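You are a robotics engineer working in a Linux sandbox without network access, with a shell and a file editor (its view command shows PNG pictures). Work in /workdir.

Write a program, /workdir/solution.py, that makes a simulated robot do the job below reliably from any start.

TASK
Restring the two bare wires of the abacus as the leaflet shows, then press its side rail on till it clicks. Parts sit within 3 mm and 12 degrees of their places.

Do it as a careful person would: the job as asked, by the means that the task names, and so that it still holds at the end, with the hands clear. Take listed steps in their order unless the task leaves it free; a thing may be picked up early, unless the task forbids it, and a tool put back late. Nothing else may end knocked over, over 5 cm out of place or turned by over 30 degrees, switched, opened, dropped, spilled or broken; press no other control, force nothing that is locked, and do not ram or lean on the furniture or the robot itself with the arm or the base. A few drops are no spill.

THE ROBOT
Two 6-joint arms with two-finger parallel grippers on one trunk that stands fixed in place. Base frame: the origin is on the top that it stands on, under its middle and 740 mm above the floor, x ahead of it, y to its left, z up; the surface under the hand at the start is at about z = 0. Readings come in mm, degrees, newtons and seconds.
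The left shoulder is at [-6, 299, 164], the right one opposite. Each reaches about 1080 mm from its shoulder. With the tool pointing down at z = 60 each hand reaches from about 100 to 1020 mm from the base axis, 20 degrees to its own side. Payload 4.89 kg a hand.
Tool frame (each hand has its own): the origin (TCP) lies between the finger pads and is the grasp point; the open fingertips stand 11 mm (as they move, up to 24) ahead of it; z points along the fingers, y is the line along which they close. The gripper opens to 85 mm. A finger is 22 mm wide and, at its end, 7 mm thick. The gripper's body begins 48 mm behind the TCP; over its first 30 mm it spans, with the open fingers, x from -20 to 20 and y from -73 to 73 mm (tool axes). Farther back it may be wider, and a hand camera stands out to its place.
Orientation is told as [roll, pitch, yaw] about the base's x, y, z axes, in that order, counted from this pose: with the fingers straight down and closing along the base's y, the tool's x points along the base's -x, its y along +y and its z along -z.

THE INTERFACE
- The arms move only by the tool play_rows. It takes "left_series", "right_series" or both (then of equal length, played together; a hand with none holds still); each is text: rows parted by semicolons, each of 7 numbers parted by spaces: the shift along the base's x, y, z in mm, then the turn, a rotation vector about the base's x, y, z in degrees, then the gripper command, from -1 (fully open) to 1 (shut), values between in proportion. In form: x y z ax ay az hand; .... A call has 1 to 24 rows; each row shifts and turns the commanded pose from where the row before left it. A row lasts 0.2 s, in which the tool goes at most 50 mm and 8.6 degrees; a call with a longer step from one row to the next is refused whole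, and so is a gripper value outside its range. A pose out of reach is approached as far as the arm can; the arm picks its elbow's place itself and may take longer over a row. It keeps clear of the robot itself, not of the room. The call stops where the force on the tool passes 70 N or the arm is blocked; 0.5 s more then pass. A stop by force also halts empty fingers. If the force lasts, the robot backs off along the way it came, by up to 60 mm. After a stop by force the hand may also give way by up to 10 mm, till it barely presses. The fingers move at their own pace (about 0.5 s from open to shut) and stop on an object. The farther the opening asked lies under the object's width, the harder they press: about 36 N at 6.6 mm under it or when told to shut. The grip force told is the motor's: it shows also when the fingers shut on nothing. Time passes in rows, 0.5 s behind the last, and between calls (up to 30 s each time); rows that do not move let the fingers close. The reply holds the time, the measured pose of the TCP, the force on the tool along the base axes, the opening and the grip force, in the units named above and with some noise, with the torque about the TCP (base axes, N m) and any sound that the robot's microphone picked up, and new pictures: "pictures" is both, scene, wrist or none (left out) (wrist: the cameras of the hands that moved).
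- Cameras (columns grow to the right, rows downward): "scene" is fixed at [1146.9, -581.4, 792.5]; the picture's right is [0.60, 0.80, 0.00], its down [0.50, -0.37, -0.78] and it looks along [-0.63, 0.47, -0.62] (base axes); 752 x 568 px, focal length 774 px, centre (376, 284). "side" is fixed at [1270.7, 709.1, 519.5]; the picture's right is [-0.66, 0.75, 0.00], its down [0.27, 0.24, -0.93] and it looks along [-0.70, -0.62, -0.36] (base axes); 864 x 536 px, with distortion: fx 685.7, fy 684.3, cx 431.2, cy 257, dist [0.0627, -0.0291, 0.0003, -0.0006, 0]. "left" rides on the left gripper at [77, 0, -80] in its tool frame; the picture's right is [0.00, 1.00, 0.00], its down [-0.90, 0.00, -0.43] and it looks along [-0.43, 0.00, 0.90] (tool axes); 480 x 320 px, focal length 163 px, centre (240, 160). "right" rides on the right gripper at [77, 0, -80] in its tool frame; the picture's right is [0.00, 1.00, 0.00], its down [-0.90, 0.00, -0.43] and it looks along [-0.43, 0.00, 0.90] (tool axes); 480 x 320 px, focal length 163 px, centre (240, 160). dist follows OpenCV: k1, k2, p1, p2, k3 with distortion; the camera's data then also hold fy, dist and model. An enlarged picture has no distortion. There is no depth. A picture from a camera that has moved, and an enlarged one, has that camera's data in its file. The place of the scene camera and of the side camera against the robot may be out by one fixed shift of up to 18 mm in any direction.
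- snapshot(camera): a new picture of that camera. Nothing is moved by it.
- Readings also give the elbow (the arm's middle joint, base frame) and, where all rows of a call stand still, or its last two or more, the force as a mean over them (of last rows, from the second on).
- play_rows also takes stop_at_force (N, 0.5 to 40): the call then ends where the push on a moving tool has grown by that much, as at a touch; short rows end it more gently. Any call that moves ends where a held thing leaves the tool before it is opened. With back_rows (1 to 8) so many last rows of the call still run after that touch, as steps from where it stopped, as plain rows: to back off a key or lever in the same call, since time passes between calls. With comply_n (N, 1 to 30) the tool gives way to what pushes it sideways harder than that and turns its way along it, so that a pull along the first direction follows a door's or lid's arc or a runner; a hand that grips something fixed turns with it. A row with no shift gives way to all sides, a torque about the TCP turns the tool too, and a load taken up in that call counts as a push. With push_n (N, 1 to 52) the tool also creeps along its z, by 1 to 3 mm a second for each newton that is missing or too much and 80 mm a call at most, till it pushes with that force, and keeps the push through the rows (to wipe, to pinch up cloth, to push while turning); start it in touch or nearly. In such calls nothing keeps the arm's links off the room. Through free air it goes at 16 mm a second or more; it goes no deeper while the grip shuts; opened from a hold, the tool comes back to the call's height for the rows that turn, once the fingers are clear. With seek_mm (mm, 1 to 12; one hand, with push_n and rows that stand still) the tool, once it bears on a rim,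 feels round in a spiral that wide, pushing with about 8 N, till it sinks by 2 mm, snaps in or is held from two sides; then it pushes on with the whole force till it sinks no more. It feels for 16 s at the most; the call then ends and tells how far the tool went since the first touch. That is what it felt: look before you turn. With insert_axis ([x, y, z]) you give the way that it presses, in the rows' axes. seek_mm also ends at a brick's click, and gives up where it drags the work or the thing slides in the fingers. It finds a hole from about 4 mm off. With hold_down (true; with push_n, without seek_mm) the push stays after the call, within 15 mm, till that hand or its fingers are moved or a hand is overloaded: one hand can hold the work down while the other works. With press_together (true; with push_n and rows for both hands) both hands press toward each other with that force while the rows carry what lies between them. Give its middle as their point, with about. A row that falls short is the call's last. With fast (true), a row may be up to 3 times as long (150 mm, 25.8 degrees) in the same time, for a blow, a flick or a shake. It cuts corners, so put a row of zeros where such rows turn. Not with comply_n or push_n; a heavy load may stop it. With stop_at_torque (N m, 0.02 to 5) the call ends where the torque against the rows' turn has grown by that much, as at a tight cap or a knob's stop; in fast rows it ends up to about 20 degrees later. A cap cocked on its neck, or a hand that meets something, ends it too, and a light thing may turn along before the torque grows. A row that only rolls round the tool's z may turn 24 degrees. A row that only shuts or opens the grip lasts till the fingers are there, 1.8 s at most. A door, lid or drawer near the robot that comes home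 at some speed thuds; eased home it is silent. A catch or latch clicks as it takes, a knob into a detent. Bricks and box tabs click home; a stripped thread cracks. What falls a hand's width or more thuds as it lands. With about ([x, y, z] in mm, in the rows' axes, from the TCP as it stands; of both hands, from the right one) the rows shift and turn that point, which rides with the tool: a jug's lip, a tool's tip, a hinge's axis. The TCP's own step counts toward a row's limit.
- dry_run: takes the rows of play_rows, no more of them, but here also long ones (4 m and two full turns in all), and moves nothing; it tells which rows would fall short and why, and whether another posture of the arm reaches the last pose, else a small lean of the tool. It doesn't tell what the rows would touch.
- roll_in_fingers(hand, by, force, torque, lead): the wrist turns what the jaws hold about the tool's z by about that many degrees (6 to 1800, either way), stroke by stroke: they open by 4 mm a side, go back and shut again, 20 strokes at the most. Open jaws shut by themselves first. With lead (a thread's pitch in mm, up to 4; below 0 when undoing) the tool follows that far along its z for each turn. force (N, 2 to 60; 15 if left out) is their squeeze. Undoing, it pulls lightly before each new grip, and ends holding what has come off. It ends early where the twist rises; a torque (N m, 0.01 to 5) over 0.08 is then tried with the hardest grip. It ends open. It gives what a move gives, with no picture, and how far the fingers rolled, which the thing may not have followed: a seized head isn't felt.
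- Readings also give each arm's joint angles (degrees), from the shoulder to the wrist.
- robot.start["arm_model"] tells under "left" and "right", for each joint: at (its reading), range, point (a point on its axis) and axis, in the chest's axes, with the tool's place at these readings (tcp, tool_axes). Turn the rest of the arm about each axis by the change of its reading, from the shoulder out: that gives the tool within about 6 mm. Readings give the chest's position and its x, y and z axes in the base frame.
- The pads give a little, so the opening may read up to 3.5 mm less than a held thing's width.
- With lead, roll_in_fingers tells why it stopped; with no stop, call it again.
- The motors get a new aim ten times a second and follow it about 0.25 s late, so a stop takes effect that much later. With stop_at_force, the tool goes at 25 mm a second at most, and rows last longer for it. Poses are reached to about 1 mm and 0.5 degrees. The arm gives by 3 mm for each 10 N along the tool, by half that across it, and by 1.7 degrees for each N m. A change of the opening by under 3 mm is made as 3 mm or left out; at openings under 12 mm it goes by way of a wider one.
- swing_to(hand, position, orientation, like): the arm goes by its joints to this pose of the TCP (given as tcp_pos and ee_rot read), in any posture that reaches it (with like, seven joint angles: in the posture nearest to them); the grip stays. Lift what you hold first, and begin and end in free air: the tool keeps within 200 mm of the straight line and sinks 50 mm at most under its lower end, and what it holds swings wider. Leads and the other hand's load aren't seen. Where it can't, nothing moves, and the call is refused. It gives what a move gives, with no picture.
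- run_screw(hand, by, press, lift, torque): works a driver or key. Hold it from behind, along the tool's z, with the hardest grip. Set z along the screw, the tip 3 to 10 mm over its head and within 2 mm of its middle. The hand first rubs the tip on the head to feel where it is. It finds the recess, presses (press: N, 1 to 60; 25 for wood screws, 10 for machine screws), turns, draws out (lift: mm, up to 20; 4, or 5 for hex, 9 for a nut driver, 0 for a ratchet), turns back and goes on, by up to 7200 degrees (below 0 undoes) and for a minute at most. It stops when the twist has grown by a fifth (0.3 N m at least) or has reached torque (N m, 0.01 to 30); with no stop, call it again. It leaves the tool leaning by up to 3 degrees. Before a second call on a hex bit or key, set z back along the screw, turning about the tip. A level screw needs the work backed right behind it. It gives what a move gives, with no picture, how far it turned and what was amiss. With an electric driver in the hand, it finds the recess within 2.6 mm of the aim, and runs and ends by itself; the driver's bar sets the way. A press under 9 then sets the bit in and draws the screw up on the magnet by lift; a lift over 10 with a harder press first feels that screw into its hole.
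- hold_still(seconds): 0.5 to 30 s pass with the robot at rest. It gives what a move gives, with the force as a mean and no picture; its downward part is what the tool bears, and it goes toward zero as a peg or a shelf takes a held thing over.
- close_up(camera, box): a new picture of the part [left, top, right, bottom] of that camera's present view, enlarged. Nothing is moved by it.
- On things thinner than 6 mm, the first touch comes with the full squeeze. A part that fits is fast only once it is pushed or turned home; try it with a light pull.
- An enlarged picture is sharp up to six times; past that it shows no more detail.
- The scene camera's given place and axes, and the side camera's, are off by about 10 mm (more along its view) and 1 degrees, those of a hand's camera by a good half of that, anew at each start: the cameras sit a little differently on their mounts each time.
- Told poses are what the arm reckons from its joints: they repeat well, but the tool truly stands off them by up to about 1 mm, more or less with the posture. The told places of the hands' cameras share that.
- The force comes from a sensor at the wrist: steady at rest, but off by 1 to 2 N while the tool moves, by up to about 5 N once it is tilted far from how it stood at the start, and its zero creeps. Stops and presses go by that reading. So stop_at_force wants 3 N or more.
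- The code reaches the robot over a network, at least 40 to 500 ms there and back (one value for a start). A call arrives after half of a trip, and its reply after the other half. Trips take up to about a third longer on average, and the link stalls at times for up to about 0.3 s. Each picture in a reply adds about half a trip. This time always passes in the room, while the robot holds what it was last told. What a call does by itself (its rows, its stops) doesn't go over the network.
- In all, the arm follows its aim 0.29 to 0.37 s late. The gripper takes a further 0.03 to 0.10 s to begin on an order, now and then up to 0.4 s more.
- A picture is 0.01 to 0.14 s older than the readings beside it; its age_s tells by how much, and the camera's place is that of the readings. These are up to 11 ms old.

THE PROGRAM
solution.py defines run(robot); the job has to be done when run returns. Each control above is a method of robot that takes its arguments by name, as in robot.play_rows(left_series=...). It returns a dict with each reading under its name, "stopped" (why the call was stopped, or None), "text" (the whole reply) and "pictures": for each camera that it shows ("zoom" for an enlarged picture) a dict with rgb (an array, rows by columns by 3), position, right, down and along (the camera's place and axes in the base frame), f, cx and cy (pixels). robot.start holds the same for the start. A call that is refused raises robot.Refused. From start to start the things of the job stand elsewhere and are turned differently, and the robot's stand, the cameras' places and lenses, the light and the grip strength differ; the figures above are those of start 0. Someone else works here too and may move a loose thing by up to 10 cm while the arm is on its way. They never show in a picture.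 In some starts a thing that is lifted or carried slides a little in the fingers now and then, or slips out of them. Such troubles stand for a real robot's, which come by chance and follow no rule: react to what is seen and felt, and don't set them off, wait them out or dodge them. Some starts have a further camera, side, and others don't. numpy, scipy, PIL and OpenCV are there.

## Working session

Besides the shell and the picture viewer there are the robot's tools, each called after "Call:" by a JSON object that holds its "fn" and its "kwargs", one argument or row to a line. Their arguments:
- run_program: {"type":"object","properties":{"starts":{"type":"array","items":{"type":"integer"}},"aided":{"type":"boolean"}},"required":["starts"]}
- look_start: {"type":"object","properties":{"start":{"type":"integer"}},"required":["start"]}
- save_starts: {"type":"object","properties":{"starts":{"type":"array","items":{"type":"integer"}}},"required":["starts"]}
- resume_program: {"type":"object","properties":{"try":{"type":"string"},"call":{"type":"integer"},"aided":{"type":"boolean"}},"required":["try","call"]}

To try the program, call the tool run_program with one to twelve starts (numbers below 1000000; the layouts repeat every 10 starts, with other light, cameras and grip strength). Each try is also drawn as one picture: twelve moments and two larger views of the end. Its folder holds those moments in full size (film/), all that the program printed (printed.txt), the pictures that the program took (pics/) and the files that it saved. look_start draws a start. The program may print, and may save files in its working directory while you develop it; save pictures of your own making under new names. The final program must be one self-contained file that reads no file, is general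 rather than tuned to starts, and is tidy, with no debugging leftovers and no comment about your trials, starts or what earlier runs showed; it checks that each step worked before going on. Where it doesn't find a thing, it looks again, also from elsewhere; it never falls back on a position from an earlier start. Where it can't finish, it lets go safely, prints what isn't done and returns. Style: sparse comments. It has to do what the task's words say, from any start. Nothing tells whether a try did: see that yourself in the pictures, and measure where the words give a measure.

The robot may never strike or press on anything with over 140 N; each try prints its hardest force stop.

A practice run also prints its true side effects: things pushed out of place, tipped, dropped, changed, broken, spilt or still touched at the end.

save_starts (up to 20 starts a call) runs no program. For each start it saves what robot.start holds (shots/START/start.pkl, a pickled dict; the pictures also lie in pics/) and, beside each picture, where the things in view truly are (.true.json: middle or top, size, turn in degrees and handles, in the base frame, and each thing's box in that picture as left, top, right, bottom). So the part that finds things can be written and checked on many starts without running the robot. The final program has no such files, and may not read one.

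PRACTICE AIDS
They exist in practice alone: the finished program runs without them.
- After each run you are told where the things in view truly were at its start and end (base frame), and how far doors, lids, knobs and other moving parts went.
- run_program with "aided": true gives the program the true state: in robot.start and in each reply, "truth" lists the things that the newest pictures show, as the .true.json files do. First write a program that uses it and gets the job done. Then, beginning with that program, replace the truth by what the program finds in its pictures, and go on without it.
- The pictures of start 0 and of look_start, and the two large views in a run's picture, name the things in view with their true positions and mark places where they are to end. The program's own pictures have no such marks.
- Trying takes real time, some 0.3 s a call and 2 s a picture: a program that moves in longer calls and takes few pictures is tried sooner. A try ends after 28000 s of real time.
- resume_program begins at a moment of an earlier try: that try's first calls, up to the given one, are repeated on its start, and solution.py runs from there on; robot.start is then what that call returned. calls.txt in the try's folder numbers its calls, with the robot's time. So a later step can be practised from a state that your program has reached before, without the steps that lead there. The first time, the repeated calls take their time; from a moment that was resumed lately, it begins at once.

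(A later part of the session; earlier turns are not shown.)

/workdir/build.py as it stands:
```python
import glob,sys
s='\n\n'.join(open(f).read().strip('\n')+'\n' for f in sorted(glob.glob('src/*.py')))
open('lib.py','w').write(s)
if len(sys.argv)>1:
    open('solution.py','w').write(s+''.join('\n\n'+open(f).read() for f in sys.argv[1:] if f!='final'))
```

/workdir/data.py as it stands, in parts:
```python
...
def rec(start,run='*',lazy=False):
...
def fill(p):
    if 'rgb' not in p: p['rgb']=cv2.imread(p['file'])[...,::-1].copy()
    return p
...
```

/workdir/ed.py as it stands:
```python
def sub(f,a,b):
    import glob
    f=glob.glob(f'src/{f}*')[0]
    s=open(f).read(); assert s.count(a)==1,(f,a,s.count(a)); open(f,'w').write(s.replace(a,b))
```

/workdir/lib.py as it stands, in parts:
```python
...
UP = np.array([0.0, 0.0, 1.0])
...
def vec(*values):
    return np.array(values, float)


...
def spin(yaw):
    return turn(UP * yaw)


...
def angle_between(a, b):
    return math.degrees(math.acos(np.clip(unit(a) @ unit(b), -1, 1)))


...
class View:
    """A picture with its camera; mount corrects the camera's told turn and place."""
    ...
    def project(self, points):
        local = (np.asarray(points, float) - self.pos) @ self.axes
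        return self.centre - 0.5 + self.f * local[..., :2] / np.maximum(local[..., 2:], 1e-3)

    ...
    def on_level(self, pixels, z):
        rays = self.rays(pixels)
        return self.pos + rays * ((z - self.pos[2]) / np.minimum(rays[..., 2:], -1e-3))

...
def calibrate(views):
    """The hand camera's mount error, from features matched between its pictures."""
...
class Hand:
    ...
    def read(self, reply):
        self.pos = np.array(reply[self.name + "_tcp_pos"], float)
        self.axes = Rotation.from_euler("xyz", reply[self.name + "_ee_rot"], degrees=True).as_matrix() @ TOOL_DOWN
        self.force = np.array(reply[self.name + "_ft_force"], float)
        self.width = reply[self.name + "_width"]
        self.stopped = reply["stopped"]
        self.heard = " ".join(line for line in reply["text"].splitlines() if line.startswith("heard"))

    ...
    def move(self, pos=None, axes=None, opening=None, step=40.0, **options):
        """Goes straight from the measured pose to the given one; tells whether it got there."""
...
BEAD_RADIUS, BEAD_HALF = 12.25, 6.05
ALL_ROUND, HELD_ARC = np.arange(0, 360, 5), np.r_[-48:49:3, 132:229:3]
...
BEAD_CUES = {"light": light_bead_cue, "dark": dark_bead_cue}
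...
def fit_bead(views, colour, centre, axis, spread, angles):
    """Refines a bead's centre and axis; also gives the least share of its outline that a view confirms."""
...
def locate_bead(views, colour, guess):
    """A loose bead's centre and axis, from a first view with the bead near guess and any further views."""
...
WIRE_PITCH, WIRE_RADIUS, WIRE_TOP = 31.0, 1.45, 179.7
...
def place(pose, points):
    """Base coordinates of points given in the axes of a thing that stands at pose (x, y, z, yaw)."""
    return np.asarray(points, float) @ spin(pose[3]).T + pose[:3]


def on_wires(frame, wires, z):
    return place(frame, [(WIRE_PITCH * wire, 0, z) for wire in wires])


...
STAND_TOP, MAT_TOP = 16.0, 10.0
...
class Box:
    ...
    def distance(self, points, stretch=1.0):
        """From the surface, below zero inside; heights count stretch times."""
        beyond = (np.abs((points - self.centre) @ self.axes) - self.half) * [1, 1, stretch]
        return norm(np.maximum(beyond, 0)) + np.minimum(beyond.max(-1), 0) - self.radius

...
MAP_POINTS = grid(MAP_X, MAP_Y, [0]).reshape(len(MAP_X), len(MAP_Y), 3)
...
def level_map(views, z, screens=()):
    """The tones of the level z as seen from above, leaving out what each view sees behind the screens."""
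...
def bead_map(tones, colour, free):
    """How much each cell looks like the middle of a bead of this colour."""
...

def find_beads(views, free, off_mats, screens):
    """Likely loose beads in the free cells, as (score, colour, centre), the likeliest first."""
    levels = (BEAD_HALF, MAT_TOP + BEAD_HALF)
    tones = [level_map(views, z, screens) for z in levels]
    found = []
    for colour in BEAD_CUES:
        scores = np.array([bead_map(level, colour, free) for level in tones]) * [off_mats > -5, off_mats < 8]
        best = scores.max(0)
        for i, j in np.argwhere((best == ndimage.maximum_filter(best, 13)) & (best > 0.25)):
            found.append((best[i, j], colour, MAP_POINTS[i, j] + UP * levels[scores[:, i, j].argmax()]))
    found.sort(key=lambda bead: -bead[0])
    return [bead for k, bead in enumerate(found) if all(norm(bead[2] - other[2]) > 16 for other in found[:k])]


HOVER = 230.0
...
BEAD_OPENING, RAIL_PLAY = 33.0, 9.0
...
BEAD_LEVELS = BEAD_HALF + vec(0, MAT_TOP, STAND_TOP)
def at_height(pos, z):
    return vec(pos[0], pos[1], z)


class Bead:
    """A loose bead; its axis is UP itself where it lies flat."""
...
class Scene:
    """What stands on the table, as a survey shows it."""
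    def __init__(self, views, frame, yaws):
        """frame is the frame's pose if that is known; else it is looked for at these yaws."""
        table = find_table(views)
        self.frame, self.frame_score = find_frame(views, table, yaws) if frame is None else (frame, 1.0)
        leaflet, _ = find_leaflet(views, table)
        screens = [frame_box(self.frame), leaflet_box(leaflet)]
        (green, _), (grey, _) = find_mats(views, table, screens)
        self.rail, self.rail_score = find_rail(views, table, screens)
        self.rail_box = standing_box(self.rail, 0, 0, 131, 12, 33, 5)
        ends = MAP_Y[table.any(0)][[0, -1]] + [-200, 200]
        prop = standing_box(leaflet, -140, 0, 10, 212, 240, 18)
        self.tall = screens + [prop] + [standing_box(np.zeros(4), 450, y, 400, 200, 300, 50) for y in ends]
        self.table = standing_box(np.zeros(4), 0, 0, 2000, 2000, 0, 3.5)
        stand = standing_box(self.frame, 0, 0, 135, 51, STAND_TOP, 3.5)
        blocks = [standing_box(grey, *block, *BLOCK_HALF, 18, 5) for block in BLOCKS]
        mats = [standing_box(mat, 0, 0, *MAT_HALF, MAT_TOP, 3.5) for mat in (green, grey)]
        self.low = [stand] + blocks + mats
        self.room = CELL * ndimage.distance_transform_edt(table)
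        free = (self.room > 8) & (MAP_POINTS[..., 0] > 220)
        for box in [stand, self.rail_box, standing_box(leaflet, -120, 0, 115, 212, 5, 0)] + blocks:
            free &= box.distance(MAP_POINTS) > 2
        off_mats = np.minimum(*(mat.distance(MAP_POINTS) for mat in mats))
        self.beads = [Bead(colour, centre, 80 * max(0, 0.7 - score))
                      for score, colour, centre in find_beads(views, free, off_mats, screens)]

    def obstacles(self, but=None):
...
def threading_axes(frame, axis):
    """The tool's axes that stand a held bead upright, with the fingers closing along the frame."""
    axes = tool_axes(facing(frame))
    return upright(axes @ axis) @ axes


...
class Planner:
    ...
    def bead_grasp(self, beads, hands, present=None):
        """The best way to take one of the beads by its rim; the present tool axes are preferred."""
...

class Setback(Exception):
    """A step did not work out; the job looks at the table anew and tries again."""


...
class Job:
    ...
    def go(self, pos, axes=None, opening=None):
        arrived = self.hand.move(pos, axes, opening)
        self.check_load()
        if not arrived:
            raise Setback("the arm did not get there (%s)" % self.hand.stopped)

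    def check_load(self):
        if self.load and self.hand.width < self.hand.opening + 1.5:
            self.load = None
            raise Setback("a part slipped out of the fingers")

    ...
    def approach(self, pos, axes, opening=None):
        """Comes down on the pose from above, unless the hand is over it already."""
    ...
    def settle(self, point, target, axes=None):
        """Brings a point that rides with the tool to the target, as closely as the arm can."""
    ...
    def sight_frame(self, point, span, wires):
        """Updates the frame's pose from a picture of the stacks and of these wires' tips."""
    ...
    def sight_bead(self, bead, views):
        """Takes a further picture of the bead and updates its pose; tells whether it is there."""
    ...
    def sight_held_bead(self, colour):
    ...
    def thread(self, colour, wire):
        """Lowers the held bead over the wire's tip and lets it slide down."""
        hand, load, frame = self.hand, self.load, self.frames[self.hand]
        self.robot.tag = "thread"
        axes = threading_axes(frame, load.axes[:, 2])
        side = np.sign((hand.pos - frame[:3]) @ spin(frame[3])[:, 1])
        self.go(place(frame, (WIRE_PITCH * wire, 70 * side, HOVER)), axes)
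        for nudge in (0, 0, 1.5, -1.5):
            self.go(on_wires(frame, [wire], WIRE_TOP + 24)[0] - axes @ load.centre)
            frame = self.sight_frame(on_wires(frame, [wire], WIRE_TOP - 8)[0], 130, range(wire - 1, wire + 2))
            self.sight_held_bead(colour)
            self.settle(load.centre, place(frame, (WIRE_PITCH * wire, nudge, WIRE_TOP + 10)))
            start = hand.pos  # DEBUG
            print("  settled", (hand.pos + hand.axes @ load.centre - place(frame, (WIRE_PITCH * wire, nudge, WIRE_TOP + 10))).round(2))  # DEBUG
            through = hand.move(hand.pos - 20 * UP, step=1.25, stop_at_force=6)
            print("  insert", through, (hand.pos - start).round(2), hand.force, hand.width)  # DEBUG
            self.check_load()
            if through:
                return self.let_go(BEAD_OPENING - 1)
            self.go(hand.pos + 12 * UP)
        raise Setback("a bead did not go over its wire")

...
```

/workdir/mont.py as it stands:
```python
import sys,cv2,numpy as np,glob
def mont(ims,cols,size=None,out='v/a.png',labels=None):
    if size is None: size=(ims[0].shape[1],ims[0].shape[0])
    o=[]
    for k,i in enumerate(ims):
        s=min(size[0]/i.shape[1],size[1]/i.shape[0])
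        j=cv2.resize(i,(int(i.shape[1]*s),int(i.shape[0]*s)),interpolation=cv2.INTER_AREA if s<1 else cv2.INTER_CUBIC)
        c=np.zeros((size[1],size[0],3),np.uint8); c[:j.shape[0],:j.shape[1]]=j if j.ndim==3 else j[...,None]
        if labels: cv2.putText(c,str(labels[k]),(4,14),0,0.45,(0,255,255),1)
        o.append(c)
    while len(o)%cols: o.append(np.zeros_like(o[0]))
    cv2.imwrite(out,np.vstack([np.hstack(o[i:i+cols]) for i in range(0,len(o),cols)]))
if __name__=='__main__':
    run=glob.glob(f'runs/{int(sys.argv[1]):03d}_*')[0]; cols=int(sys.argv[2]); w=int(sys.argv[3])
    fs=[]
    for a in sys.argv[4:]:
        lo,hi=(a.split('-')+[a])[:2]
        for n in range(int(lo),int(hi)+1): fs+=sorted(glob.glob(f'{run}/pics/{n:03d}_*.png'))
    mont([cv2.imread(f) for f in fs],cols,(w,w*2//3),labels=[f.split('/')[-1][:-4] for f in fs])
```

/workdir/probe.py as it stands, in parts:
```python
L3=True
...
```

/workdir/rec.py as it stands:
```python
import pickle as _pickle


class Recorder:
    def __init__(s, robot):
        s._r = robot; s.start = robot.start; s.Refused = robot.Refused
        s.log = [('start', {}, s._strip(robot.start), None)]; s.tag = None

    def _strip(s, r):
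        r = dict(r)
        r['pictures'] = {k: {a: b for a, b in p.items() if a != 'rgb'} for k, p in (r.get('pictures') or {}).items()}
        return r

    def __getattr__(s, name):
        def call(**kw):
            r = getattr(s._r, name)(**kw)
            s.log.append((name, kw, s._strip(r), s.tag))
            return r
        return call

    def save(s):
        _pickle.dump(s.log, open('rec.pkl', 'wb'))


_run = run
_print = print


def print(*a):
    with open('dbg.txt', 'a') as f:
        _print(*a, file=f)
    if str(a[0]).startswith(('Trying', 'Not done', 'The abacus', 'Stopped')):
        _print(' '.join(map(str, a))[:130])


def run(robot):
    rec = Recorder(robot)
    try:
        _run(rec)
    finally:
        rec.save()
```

Call:
{"fn": "run_program", "kwargs": {
  "starts": [73],
  "aided": true
}}

```text
start 73: the program ran to its end; ended at 21 s after 12 calls; force stops 0; side effects: restring leaflet is still touched; picture: runs/020_start73/film.png
truly, at the start (base frame, mm): light abacus bead middle [493.0, -336.0, 16.0], turned 90.0 degrees; light abacus bead middle [559.0, -338.0, 16.0], turned 90.0 degrees; light abacus bead middle [485.0, 172.0, 16.0], turned -99.0 degrees; light abacus bead middle [440.0, -541.0, 6.0], turned 65.0 degrees; dark abacus bead middle [494.0, -452.0, 16.0], turned 90.0 degrees; dark abacus bead middle [599.0, 56.0, 16.0], turned -89.0 degrees; light abacus bead middle [557.0, -394.0, 16.0], turned 90.0 degrees; light abacus bead middle [619.0, -199.0, 6.0], turned -51.0 degrees; light abacus bead middle [486.0, 85.0, 16.0], turned 90.0 degrees; light abacus bead middle [494.0, -394.0, 16.0], turned 90.0 degrees; light abacus bead middle [624.0, -395.0, 16.0], turned 90.0 degrees;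 dark abacus bead middle [610.0, 102.0, 16.0], turned 132.0 degrees; dark abacus bead middle [556.0, -453.0, 16.0], turned 90.0 degrees; light abacus bead middle [677.0, 154.0, 11.0], turned -84.0 degrees; abacus side rail middle [544.0, 303.0, 12.0], turned 163.0 degrees; open abacus frame middle [505.0, -120.0, 100.0], turned 90.0 degrees
truly, at the end (base frame, mm): light abacus bead middle [493.0, -336.0, 16.0], turned 90.0 degrees; light abacus bead middle [559.0, -338.0, 16.0], turned 90.0 degrees; light abacus bead middle [485.0, 172.0, 16.0], turned -99.0 degrees; light abacus bead middle [440.0, -541.0, 6.0], turned 65.0 degrees; dark abacus bead middle [494.0, -452.0, 16.0], turned 90.0 degrees; dark abacus bead middle [599.0, 56.0, 16.0], turned -89.0 degrees; light abacus bead middle [557.0, -394.0, 16.0], turned 90.0 degrees; light abacus bead middle [619.0, -199.0, 6.0], turned -51.0 degrees; light abacus bead middle [486.0, 85.0, 16.0], turned 90.0 degrees; light abacus bead middle [494.0, -394.0, 16.0], turned 90.0 degrees; light abacus bead middle [624.0, -395.0, 16.0], turned 90.0 degrees; dark abacus bead middle [610.0, 102.0, 16.0], turned 132.0 degrees; dark abacus bead middle [556.0, -453.0, 16.0], turned 90.0 degrees; light abacus bead middle [677.0, 154.0, 11.0], turned -84.0 degrees; abacus side rail middle [544.0, 303.0, 12.0], turned 163.0 degrees
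[-0.0, 0.0, 164.0] [ 60. 420. 164.]
[ 261.3 -221.7  182.4] None
-6 [5.8, -15.5] []
-3 [2.5, -15.5] []
0 [-0.2, -15.4] []
3 [-2.9, -15.3] ['the left upper arm leant on something, up to 5 N']
6 [-6.1, -15.6] ['the left upper arm leant on something, up to 5 N']
9 [-9.2, -15.7] ['the left upper arm leant on something, up to 5 N']
```

```bash
cd /workdir && ls runs/020_start73/pics runs/020_start73/film; cp runs/020_start73/pics/*zoom.png v/a.png
```

```text
runs/020_start73/film:
00_0s.png
01_0s.png
02_6s.png
03_6s.png
04_6s.png
05_14s.png
06_14s.png
07_20s.png
08_20s.png
09_20s.png
10_21s.png
11_21s.png

runs/020_start73/pics:
000_left.json
000_left.png
000_right.json
000_right.png
000_scene.json
000_scene.png
000_side.json
000_side.png
005_zoom.json
005_zoom.png
```

View /workdir/v/a.png

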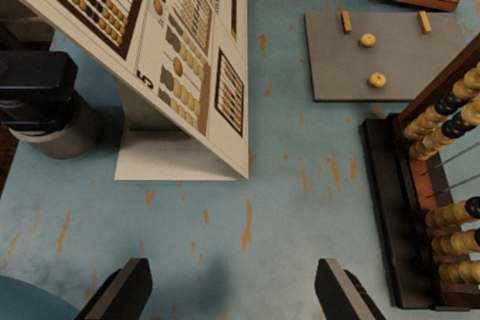

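```bash
cd /workdir
python3 - <<'EOF'
from ed import sub
sub('30','''    """A loose bead's centre and axis, from a first view with the bead near guess and any further views."""''','''    """A loose bead's centre, axis and share, from a first view with the bead near guess and any further views."""''')
sub('30','ALL_ROUND)[:2]','ALL_ROUND)')
sub('60','''        centre, axis = locate_bead(views, bead.colour, bead.centre)
        print("  raw", centre.round(1), "tilt %.0f" % angle_between(axis * np.sign(axis[2]), UP))  # DEBUG
        level = BEAD_LEVELS[np.abs(BEAD_LEVELS - centre[2]).argmin()]
        if abs(axis[2]) > 0.9 and (len(views) == 1 or abs(level - centre[2]) < 4.5):
            centre, axis = views[-1].on_level(views[-1].project(centre), level), UP
        bead.centre, _, share = fit_bead(views[-1:], bead.colour, centre, axis, (2, 2, 0.1, 1, 1), ALL_ROUND)
''','''        centre, axis, share = locate_bead(views, bead.colour, bead.centre)
        print("  raw", centre.round(1), "tilt %.0f" % angle_between(axis * np.sign(axis[2]), UP))  # DEBUG
        level = self.scene.bead_level(centre)
        flat = abs(axis[2]) > 0.77 if len(views) == 1 else abs(axis[2]) > 0.9 and abs(level - centre[2]) < 5
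        if flat:
            centre, axis = views[-1].on_level(views[-1].project(centre), level), UP
        bead.centre = fit_bead(views[-1:], bead.colour, centre, axis, (2, 2, 0.1, 1, 1), ALL_ROUND)[0]
''')
sub('60','''        views = []
        for above in (HOVER - pos[2], 45):
            self.approach(pos + above * UP, axes, BEAD_OPENING)
            choice = self.sight_bead(bead, views) and self.planner.bead_grasp([bead], {self.hand: 0}, axes)
            if not choice:
                return None
            pos, axes = choice[2:]
        return pos, axes
''','''        views, choice = [], None
        for above in (HOVER - pos[2], 45):
            self.approach(pos + above * UP, axes, BEAD_OPENING)
            if not self.sight_bead(bead, views):
                return None
            choice = self.planner.bead_grasp([bead], {self.hand: 0}, axes)
            if choice:
                pos, axes = choice[2:]
        return choice and (pos, axes)
''')
sub('60','''        hand, frame, views = self.hand, self.scene.frame, []
''','''        hand, frame, views = self.hand, self.scene.frame * [1, 1, 0, 1], []
''')
sub('60','[0.3] * 3 + [1.5] * 3 + [5, 5, 2, 3]','[0.3] * 3 + [2.5] * 3 + [5, 5, 0.15, 3]')
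sub('60','(2, 2, 0.5, 2, 2), HELD_ARC','(2, 2, 0.3, 2, 2), HELD_ARC')
sub('60','for nudge in (0, 0, 1.5, -1.5):','for nudge in (0, 0, 1.5, -1.5, 3, -3):')
sub('60','2 * load.half[1] + 0.8','2 * load.half[1] + 0.45')
sub('60','arrived = self.hand.move(pos, axes, opening)','arrived = self.hand.move(pos, axes, opening, step=25 if self.load else 40)')
sub('60','SURVEY = ((530, 60, 0, 0), (430, 60, -25, 25), (430, 260, 20, 25), (530, 270, 0, 0))','SURVEY = ((660, 110, 0, 0), (530, 60, 0, 0), (430, 60, -25, 25), (430, 260, 20, 25), (530, 270, 0, 0))')
sub('50','''BEAD_LEVELS = BEAD_HALF + vec(0, MAT_TOP, STAND_TOP)
''','')
sub('50','''    def obstacles(self, but=None):''','''    def bead_level(self, centre):
        """The height of the middle of a flat bead that was seen at about this place."""
        tops = [STAND_TOP] if self.low[0].distance(at_height(centre, 0)) < 2 else [0, MAT_TOP]
        return min(BEAD_HALF + np.array(tops), key=lambda level: abs(level - centre[2]))

    def obstacles(self, but=None):''')
EOF
cat > probe_thread.py <<'EOF'
def _thread(self, colour, wire):
    hand, load, frame = self.hand, self.load, self.frames[self.hand]
    axes = threading_axes(frame, load.axes[:, 2])
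    side = np.sign((hand.pos - frame[:3]) @ spin(frame[3])[:, 1])
    self.go(place(frame, (WIRE_PITCH * wire, 70 * side, HOVER)), axes)
    out=[]
    for d in [(0,x) for x in (1.5,-1.5,2.2,-2.2,3,-3,3.8,-3.8)]+[(y,0) for y in (1,-1,1.6,-1.6,2.2,-2.2)]:
        self.go(on_wires(frame, [wire], WIRE_TOP + 24)[0] - axes @ load.centre)
        frame = self.sight_frame(on_wires(frame, [wire], WIRE_TOP - 8)[0], 130, range(wire - 1, wire + 2))
        self.sight_held_bead(colour)
        self.settle(load.centre, place(frame, (WIRE_PITCH * wire+d[0], d[1], WIRE_TOP + 10)))
        off=(hand.pos + hand.axes @ load.centre - place(frame, (WIRE_PITCH * wire, 0, 0)))@spin(frame[3])
        through = hand.move(hand.pos - 14 * UP, step=1.25, stop_at_force=6)
        out.append('%+.1f,%+.1f:%s'%(off[0],off[1],'ok' if through else 'NO'))
        self.check_load()
        self.go(hand.pos + 14 * UP)
    _print(hand.name,colour,' '.join(out))
    _old(self,colour,wire)
_old=Job.thread; Job.thread=_thread
_steps=Job.steps; Job.steps=lambda self:list(_steps(self))[:1]
EOF
python3 build.py rec.py probe_thread.py
```

```text
(no output)
```

Call:
{"fn": "run_program", "kwargs": {
  "starts": [79,71,83,78],
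  "aided": true
}}

```text
start 79: the program ran to its end; ended at 224 s after 167 calls; force stops 0; side effects: none; picture: runs/021_start79/film.png
truly, at the start (base frame, mm): light abacus bead middle [493.0, -336.0, 16.0], turned 90.0 degrees; light abacus bead middle [559.0, -338.0, 16.0], turned 90.0 degrees; light abacus bead middle [473.0, 149.0, 16.0], turned 171.0 degrees; light abacus bead middle [664.0, -471.0, 16.0], turned -111.0 degrees; dark abacus bead middle [494.0, -451.0, 16.0], turned 90.0 degrees; dark abacus bead middle [600.0, 29.0, 6.0], turned -7.0 degrees; light abacus bead middle [557.0, -394.0, 16.0], turned 90.0 degrees; light abacus bead middle [634.0, -240.0, 6.0], turned 23.0 degrees; light abacus bead middle [557.0, 89.0, 16.0], turned 150.0 degrees; light abacus bead middle [494.0, -394.0, 16.0], turned 90.0 degrees; light abacus bead middle [624.0, -395.0, 16.0], turned 90.0 degrees; dark abacus bead middle [623.0, 155.0, 16.0], turned 78.0 degrees; dark abacus bead middle [556.0, -453.0, 16.0], turned 90.0 degrees; light abacus bead middle [702.0, 29.0, 6.0], turned 104.0 degrees; abacus side rail middle [509.0, 318.0, 17.0], turned -109.0 degrees; open abacus frame middle [505.0, -120.0, 100.0], turned 90.0 degrees
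truly, at the end (base frame, mm): light abacus bead middle [493.0, -336.0, 16.0], turned 90.0 degrees; light abacus bead middle [559.0, -338.0, 16.0], turned 90.0 degrees; light abacus bead middle [473.0, 149.0, 16.0], turned 171.0 degrees; light abacus bead middle [664.0, -471.0, 16.0], turned -111.0 degrees; dark abacus bead middle [494.0, -451.0, 16.0], turned 90.0 degrees; dark abacus bead middle [600.0, 29.0, 6.0], turned -7.0 degrees; light abacus bead middle [557.0, -394.0, 16.0], turned 90.0 degrees; light abacus bead middle [634.0, -240.0, 6.0], turned 23.0 degrees; light abacus bead middle [557.0, 89.0, 16.0], turned 150.0 degrees; light abacus bead middle [505.0, -121.0, 36.0], turned 90.0 degrees; light abacus bead middle [624.0, -395.0, 16.0], turned 90.0 degrees; dark abacus bead middle [623.0, 155.0, 16.0], turned 78.0 degrees; dark abacus bead middle [556.0, -453.0, 16.0], turned 90.0 degrees; light abacus bead middle [702.0, 29.0, 6.0], turned 104.0 degrees; abacus side rail middle [509.0, 318.0, 17.0], turned -109.0 degrees
right light +0.1,+1.6:ok +0.1,-1.6:ok +0.0,+1.8:ok -0.2,-1.7:ok +0.1,+3.3:NO -0.1,-3.0:ok +0.2,+4.0:NO +0.1,-3.5:NO +0.8,+0.1:ok -0.7,+0.0:ok +1.7,+0.0:ok -1.7,-0.4:ok +2.2,-0.2:ok -2.3,+0.6:ok
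The abacus is strung and its rail is on.

start 71: the program ran to its end; ended at 252 s after 198 calls; force stops 0; side effects: none; picture: runs/021_start71/film.png
truly, at the start (base frame, mm): light abacus bead middle [493.0, -136.0, 16.0], turned 90.0 degrees; light abacus bead middle [559.0, -138.0, 16.0], turned 90.0 degrees; light abacus bead middle [467.0, 336.0, 16.0], turned -73.0 degrees; light abacus bead middle [656.0, -369.0, 6.0], turned 69.0 degrees; dark abacus bead middle [494.0, -251.0, 16.0], turned 90.0 degrees; dark abacus bead middle [496.0, 242.0, 6.0], turned 170.0 degrees; light abacus bead middle [557.0, -194.0, 16.0], turned 90.0 degrees; light abacus bead middle [429.0, -182.0, 16.0], turned 16.0 degrees; light abacus bead middle [486.0, 285.0, 16.0], turned 90.0 degrees; light abacus bead middle [494.0, -194.0, 16.0], turned 90.0 degrees; light abacus bead middle [624.0, -195.0, 16.0], turned 90.0 degrees; dark abacus bead middle [624.0, 404.0, 16.0], turned -97.0 degrees; dark abacus bead middle [556.0, -253.0, 16.0], turned 90.0 degrees; light abacus bead middle [669.0, 209.0, 6.0], turned 3.0 degrees; abacus side rail middle [506.0, 493.0, 17.0], turned 126.0 degrees; open abacus frame middle [505.0, 80.0, 100.0], turned 90.0 degrees
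truly, at the end (base frame, mm): light abacus bead middle [493.0, -136.0, 16.0], turned 90.0 degrees; light abacus bead middle [559.0, -138.0, 16.0], turned 90.0 degrees; light abacus bead middle [467.0, 336.0, 16.0], turned -73.0 degrees; light abacus bead middle [656.0, -369.0, 6.0], turned 69.0 degrees; dark abacus bead middle [494.0, -251.0, 16.0], turned 90.0 degrees; dark abacus bead middle [496.0, 242.0, 6.0], turned 170.0 degrees; light abacus bead middle [557.0, -194.0, 16.0], turned 90.0 degrees; light abacus bead middle [505.0, 80.0, 36.0], turned 7.0 degrees; light abacus bead middle [486.0, 285.0, 16.0], turned 90.0 degrees; light abacus bead middle [494.0, -194.0, 16.0], turned 90.0 degrees; light abacus bead middle [624.0, -195.0, 16.0], turned 90.0 degrees; dark abacus bead middle [624.0, 404.0, 16.0], turned -97.0 degrees; dark abacus bead middle [556.0, -253.0, 16.0], turned 90.0 degrees; light abacus bead middle [669.0, 209.0, 6.0], turned 3.0 degrees; abacus side rail middle [506.0, 493.0, 17.0], turned 126.0 degrees; noodle machine crank middle [276.0, -644.0, 187.0], turned to 0.0 degrees (shut 0.0, open 360.0)
truly, parts that move: noodle machine crank turns from 0 (shut) to 360 (open) degrees: 0 at the start, 0 to 0 on the way, 0 at the end
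right light +0.5,+1.5:ok +0.1,-1.9:ok -0.4,+2.2:NO -0.1,-1.8:ok +0.5,+2.5:NO +0.3,-3.0:ok +0.1,+4.1:NO -0.2,-4.0:NO +0.9,+0.0:ok -1.2,+0.2:ok +1.6,+0.4:ok -1.4,+0.1:ok +2.4,-0.3:NO -2.4,-0.3:ok
The abacus is strung and its rail is on.

start 83: the program ran to its end; ended at 281 s after 176 calls; force stops 0; side effects: none; picture: runs/021_start83/film.png
truly, at the start (base frame, mm): light abacus bead middle [493.0, -336.0, 16.0], turned 90.0 degrees; light abacus bead middle [559.0, -338.0, 16.0], turned 90.0 degrees; light abacus bead middle [485.0, 172.0, 16.0], turned -99.0 degrees; light abacus bead middle [440.0, -541.0, 6.0], turned 65.0 degrees; dark abacus bead middle [494.0, -452.0, 16.0], turned 90.0 degrees; dark abacus bead middle [599.0, 56.0, 16.0], turned -89.0 degrees; light abacus bead middle [557.0, -394.0, 16.0], turned 90.0 degrees; light abacus bead middle [619.0, -199.0, 6.0], turned -51.0 degrees; light abacus bead middle [486.0, 85.0, 16.0], turned 90.0 degrees; light abacus bead middle [494.0, -394.0, 16.0], turned 90.0 degrees; light abacus bead middle [624.0, -395.0, 16.0], turned 90.0 degrees; dark abacus bead middle [610.0, 102.0, 16.0], turned 132.0 degrees; dark abacus bead middle [556.0, -453.0, 16.0], turned 90.0 degrees; light abacus bead middle [677.0, 154.0, 11.0], turned -84.0 degrees; abacus side rail middle [544.0, 303.0, 12.0], turned 163.0 degrees; open abacus frame middle [505.0, -120.0, 100.0], turned 90.0 degrees
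truly, at the end (base frame, mm): light abacus bead middle [493.0, -336.0, 16.0], turned 90.0 degrees; light abacus bead middle [559.0, -338.0, 16.0], turned 90.0 degrees; light abacus bead middle [485.0, 172.0, 16.0], turned -99.0 degrees; light abacus bead middle [440.0, -541.0, 6.0], turned 65.0 degrees; dark abacus bead middle [494.0, -452.0, 16.0], turned 90.0 degrees; dark abacus bead middle [599.0, 56.0, 16.0], turned -89.0 degrees; light abacus bead middle [557.0, -394.0, 16.0], turned 90.0 degrees; light abacus bead middle [619.0, -199.0, 6.0], turned -51.0 degrees; light abacus bead middle [486.0, 85.0, 16.0], turned 90.0 degrees; light abacus bead middle [504.0, -120.0, 36.0], turned 71.0 degrees; light abacus bead middle [624.0, -395.0, 16.0], turned 90.0 degrees; dark abacus bead middle [610.0, 102.0, 16.0], turned 132.0 degrees; dark abacus bead middle [556.0, -453.0, 16.0], turned 90.0 degrees; light abacus bead middle [677.0, 154.0, 11.0], turned -84.0 degrees; abacus side rail middle [544.0, 303.0, 12.0], turned 163.0 degrees
right light +0.3,+1.3:ok +0.2,-1.1:ok +0.2,+2.6:NO +0.3,-2.0:ok -0.2,+2.4:NO +0.1,-2.7:ok +0.0,+3.4:NO -0.1,-3.4:ok +1.3,-0.2:ok -1.2,+0.2:ok +1.6,+0.3:ok -1.7,+0.7:NO +2.6,+0.0:NO -1.8,+0.1:ok
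The abacus is strung and its rail is on.

start 78: the program ran to its end; ended at 248 s after 160 calls; force stops 0; side effects: none; picture: runs/021_start78/film.png
truly, at the start (base frame, mm): light abacus bead middle [493.0, -86.0, 16.0], turned 90.0 degrees; light abacus bead middle [559.0, -88.0, 16.0], turned 90.0 degrees; light abacus bead middle [514.0, 411.0, 16.0], turned -100.0 degrees; light abacus bead middle [391.0, -281.0, 6.0], turned -22.0 degrees; dark abacus bead middle [474.0, -187.0, 16.0], turned 34.0 degrees; dark abacus bead middle [590.0, 329.0, 16.0], turned -81.0 degrees; light abacus bead middle [557.0, -144.0, 16.0], turned 90.0 degrees; light abacus bead middle [664.0, 2.0, 6.0], turned 123.0 degrees; light abacus bead middle [486.0, 335.0, 16.0], turned 90.0 degrees; light abacus bead middle [494.0, -144.0, 16.0], turned 90.0 degrees; light abacus bead middle [624.0, -145.0, 16.0], turned 90.0 degrees; dark abacus bead middle [590.0, 393.0, 16.0], turned 90.0 degrees; dark abacus bead middle [556.0, -203.0, 16.0], turned 90.0 degrees; light abacus bead middle [674.0, 425.0, 10.0], turned 110.0 degrees; abacus side rail middle [583.0, 547.0, 8.0], turned -177.0 degrees; open abacus frame middle [505.0, 130.0, 100.0], turned 90.0 degrees
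truly, at the end (base frame, mm): light abacus bead middle [493.0, -86.0, 16.0], turned 90.0 degrees; light abacus bead middle [559.0, -88.0, 16.0], turned 90.0 degrees; light abacus bead middle [505.0, 130.0, 36.0], turned -116.0 degrees; light abacus bead middle [391.0, -281.0, 6.0], turned -22.0 degrees; dark abacus bead middle [474.0, -187.0, 16.0], turned 34.0 degrees; dark abacus bead middle [590.0, 329.0, 16.0], turned -81.0 degrees; light abacus bead middle [557.0, -144.0, 16.0], turned 90.0 degrees; light abacus bead middle [664.0, 2.0, 6.0], turned 123.0 degrees; light abacus bead middle [486.0, 335.0, 16.0], turned 90.0 degrees; light abacus bead middle [494.0, -144.0, 16.0], turned 90.0 degrees; light abacus bead middle [624.0, -145.0, 16.0], turned 90.0 degrees; dark abacus bead middle [590.0, 393.0, 16.0], turned 90.0 degrees; dark abacus bead middle [556.0, -203.0, 16.0], turned 90.0 degrees; light abacus bead middle [674.0, 425.0, 10.0], turned 110.0 degrees; abacus side rail middle [583.0, 547.0, 8.0], turned -177.0 degrees; noodle machine crank middle [276.0, -594.0, 187.0], turned to 0.0 degrees (shut 0.0, open 360.0)
truly, parts that move: noodle machine crank turns from 0 (shut) to 360 (open) degrees: 0 at the start, 0 to 0 on the way, 0 at the end
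left light -0.2,+1.5:NO -0.0,-1.1:ok -0.3,+2.2:NO -0.0,-2.3:ok +0.2,+3.3:NO +0.0,-2.8:ok +0.1,+3.9:NO +0.0,-3.5:NO +1.1,+0.4:ok -1.3,+0.1:ok +1.5,-0.3:ok -1.3,-0.1:ok +2.1,+0.4:ok -2.3,+0.1:ok
The abacus is strung and its rail is on.
```

```bash
cd /workdir
python3 - <<'EOF'
from ed import sub
sub('60','''        for nudge in (0, 0, 1.5, -1.5, 3, -3):
''','''        for aim in WIRE_AIMS:
''')
sub('60','''            self.settle(load.centre, place(frame, (WIRE_PITCH * wire, nudge, WIRE_TOP + 10)))
''','''            self.settle(load.centre + (aim, 0, 0), on_wires(frame, [wire], WIRE_TOP + 10)[0])
''')
sub('60','place(frame, (WIRE_PITCH * wire, nudge, WIRE_TOP + 10))).round(2))','place(frame, (WIRE_PITCH * wire, -aim, WIRE_TOP + 10))).round(2))')
sub('60','''

class Setback(Exception):''','''WIRE_AIMS = (0.7, 0.7, 2.7, -1.3, 4.2, -2.8)


class Setback(Exception):''')
sub('40','''def find_beads(views, free, off_mats, screens):
    """Likely loose beads in the free cells, as (score, colour, centre), the likeliest first."""
    levels = (BEAD_HALF, MAT_TOP + BEAD_HALF)
    tones = [level_map(views, z, screens) for z in levels]
    found = []
    for colour in BEAD_CUES:
        scores = np.array([bead_map(level, colour, free) for level in tones]) * [off_mats > -5, off_mats < 8]
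        best = scores.max(0)
''','''def find_beads(views, free, off_mats, ledges, screens):
    """Likely loose beads in the free cells or on the stand's ledges, as (score, colour, centre), the likeliest first."""
    levels = BEAD_HALF + vec(0, MAT_TOP, STAND_TOP)
    low, middle, high = (level_map(views, z, screens) for z in levels)
    found = []
    for colour in BEAD_CUES:
        scores = np.array([bead_map(low, colour, free) * (off_mats > -5), bead_map(middle, colour, free) * (off_mats < 8),
                           bead_map(high, colour, ledges) * (colour == "light")])
        best = scores.max(0)
''')
sub('50','''        self.beads = [Bead(colour, centre, 80 * max(0, 0.7 - score))
                      for score, colour, centre in find_beads(views, free, off_mats, screens)]
''','''        ledges = (stand.distance(MAP_POINTS) < 2) & (screens[0].distance(MAP_POINTS) > 2)
        self.beads = [Bead(colour, centre, 80 * max(0, 0.7 - score))
                      for score, colour, centre in find_beads(views, free, off_mats, ledges, screens)]
''')
s=open('build.py').read()
open('build.py','w').write('''import glob,sys,re
s='\\n\\n'.join(open(f).read().strip('\\n')+'\\n' for f in sorted(glob.glob('src/*.py')))
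open('lib.py','w').write(s)
if 'final' in sys.argv:
    s=''.join(l for l in s.splitlines(True) if not l.rstrip().endswith('# DEBUG') and 'self.robot.tag =' not in l).rstrip()+'\\n'
if len(sys.argv)>1:
    open('solution.py','w').write(s+''.join('\\n\\n'+open(f).read() for f in sys.argv[1:] if f!='final'))
''')
EOF
python3 build.py; cat > t_m.py <<'EOF'
from data import *
from lib import *
import sys,time
for d in sorted(glob.glob(f'runs/{sys.argv[1]}*')):
    run,s=d[5:8],int(d.split('start')[1]); L=rec(s,run,True); Z=[e for e in L if e[3]=='survey' and e[0]=='close_up'][:20]
    M={}
    for h in ('left','right'): M[h],n=calibrate([View(fill(e[2]['pictures']['zoom'])) for e in Z if e[1]['camera']==h]); print(n,end=' ')
    t=time.time(); S=Scene([View(fill(e[2]['pictures']['zoom']),M[e[1]['camera']]) for e in Z],None,np.arange(-180,180,6))
    print(s,S.frame,S.frame_score,S.rail,S.rail_score,[(b.colour[0],*b.centre.astype(int).tolist(),round(float(b.doubt))) for b in S.beads if b.doubt>0 and b.doubt<30],sum(b.doubt==0 for b in S.beads),round(time.time()-t))
EOF
python3 t_m.py 021; grep gauge runs/021*/dbg.txt
```

```text
563 1177 71 [506.  80.   0.  90.] 0.7159922 [506.  490.    0.  -52.2] 0.9133523 [] 14 25
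646 1298 78 [506. 130.   0.  90.] 0.83998555 [582.  540.    0.    3.6] 0.955389 [('d', 482, 276, 6, 22), ('l', 468, 550, 6, 28)] 14 24
1152 481 79 [ 506. -120.    0.   90.] 0.7777927 [510.  318.    0.   71.4] 0.84517896 [('l', 558, 88, 16, 1), ('d', 480, 26, 6, 11), ('l', 276, -168, 6, 24)] 13 23
1125 731 83 [ 506. -118.    0.   90.] 0.81752336 [542.  304.    0.  -17.4] 0.97840995 [('l', 678, 156, 6, 5), ('d', 478, 28, 6, 17), ('l', 458, 274, 6, 21), ('l', 276, -166, 6, 25), ('l', 636, 314, 6, 29)] 13 24
runs/021_start71/dbg.txt:gauge right [ 0.03  0.05  0.03  0.02 -0.37  0.77] [5.0502e+02 7.9970e+01 4.0000e-02 8.9990e+01] [0.97 0.84 0.92 0.99 1.  ]
runs/021_start78/dbg.txt:gauge left [ 0.07 -0.01 -0.05 -0.48  0.36 -0.42] [ 5.0416e+02  1.2962e+02 -3.0000e-02  9.0040e+01] [0.97 0.81 0.93 1.   1.  ]
runs/021_start79/dbg.txt:gauge right [-0.17 -0.04 -0.02 -0.14 -2.    1.01] [ 5.0566e+02 -1.1971e+02  4.0000e-02  9.0040e+01] [1.   0.92 0.92 0.94 1.  ]
runs/021_start83/dbg.txt:gauge right [-0.   -0.08 -0.09 -0.57  0.38 -0.66] [ 5.0523e+02 -1.1911e+02 -2.0000e-02  9.0100e+01] [1.   0.94 0.92 1.   1.  ]
```

```bash
cd /workdir && python3 build.py rec.py && cp solution.py v/sol_022.py
```

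```text
(no output)
```

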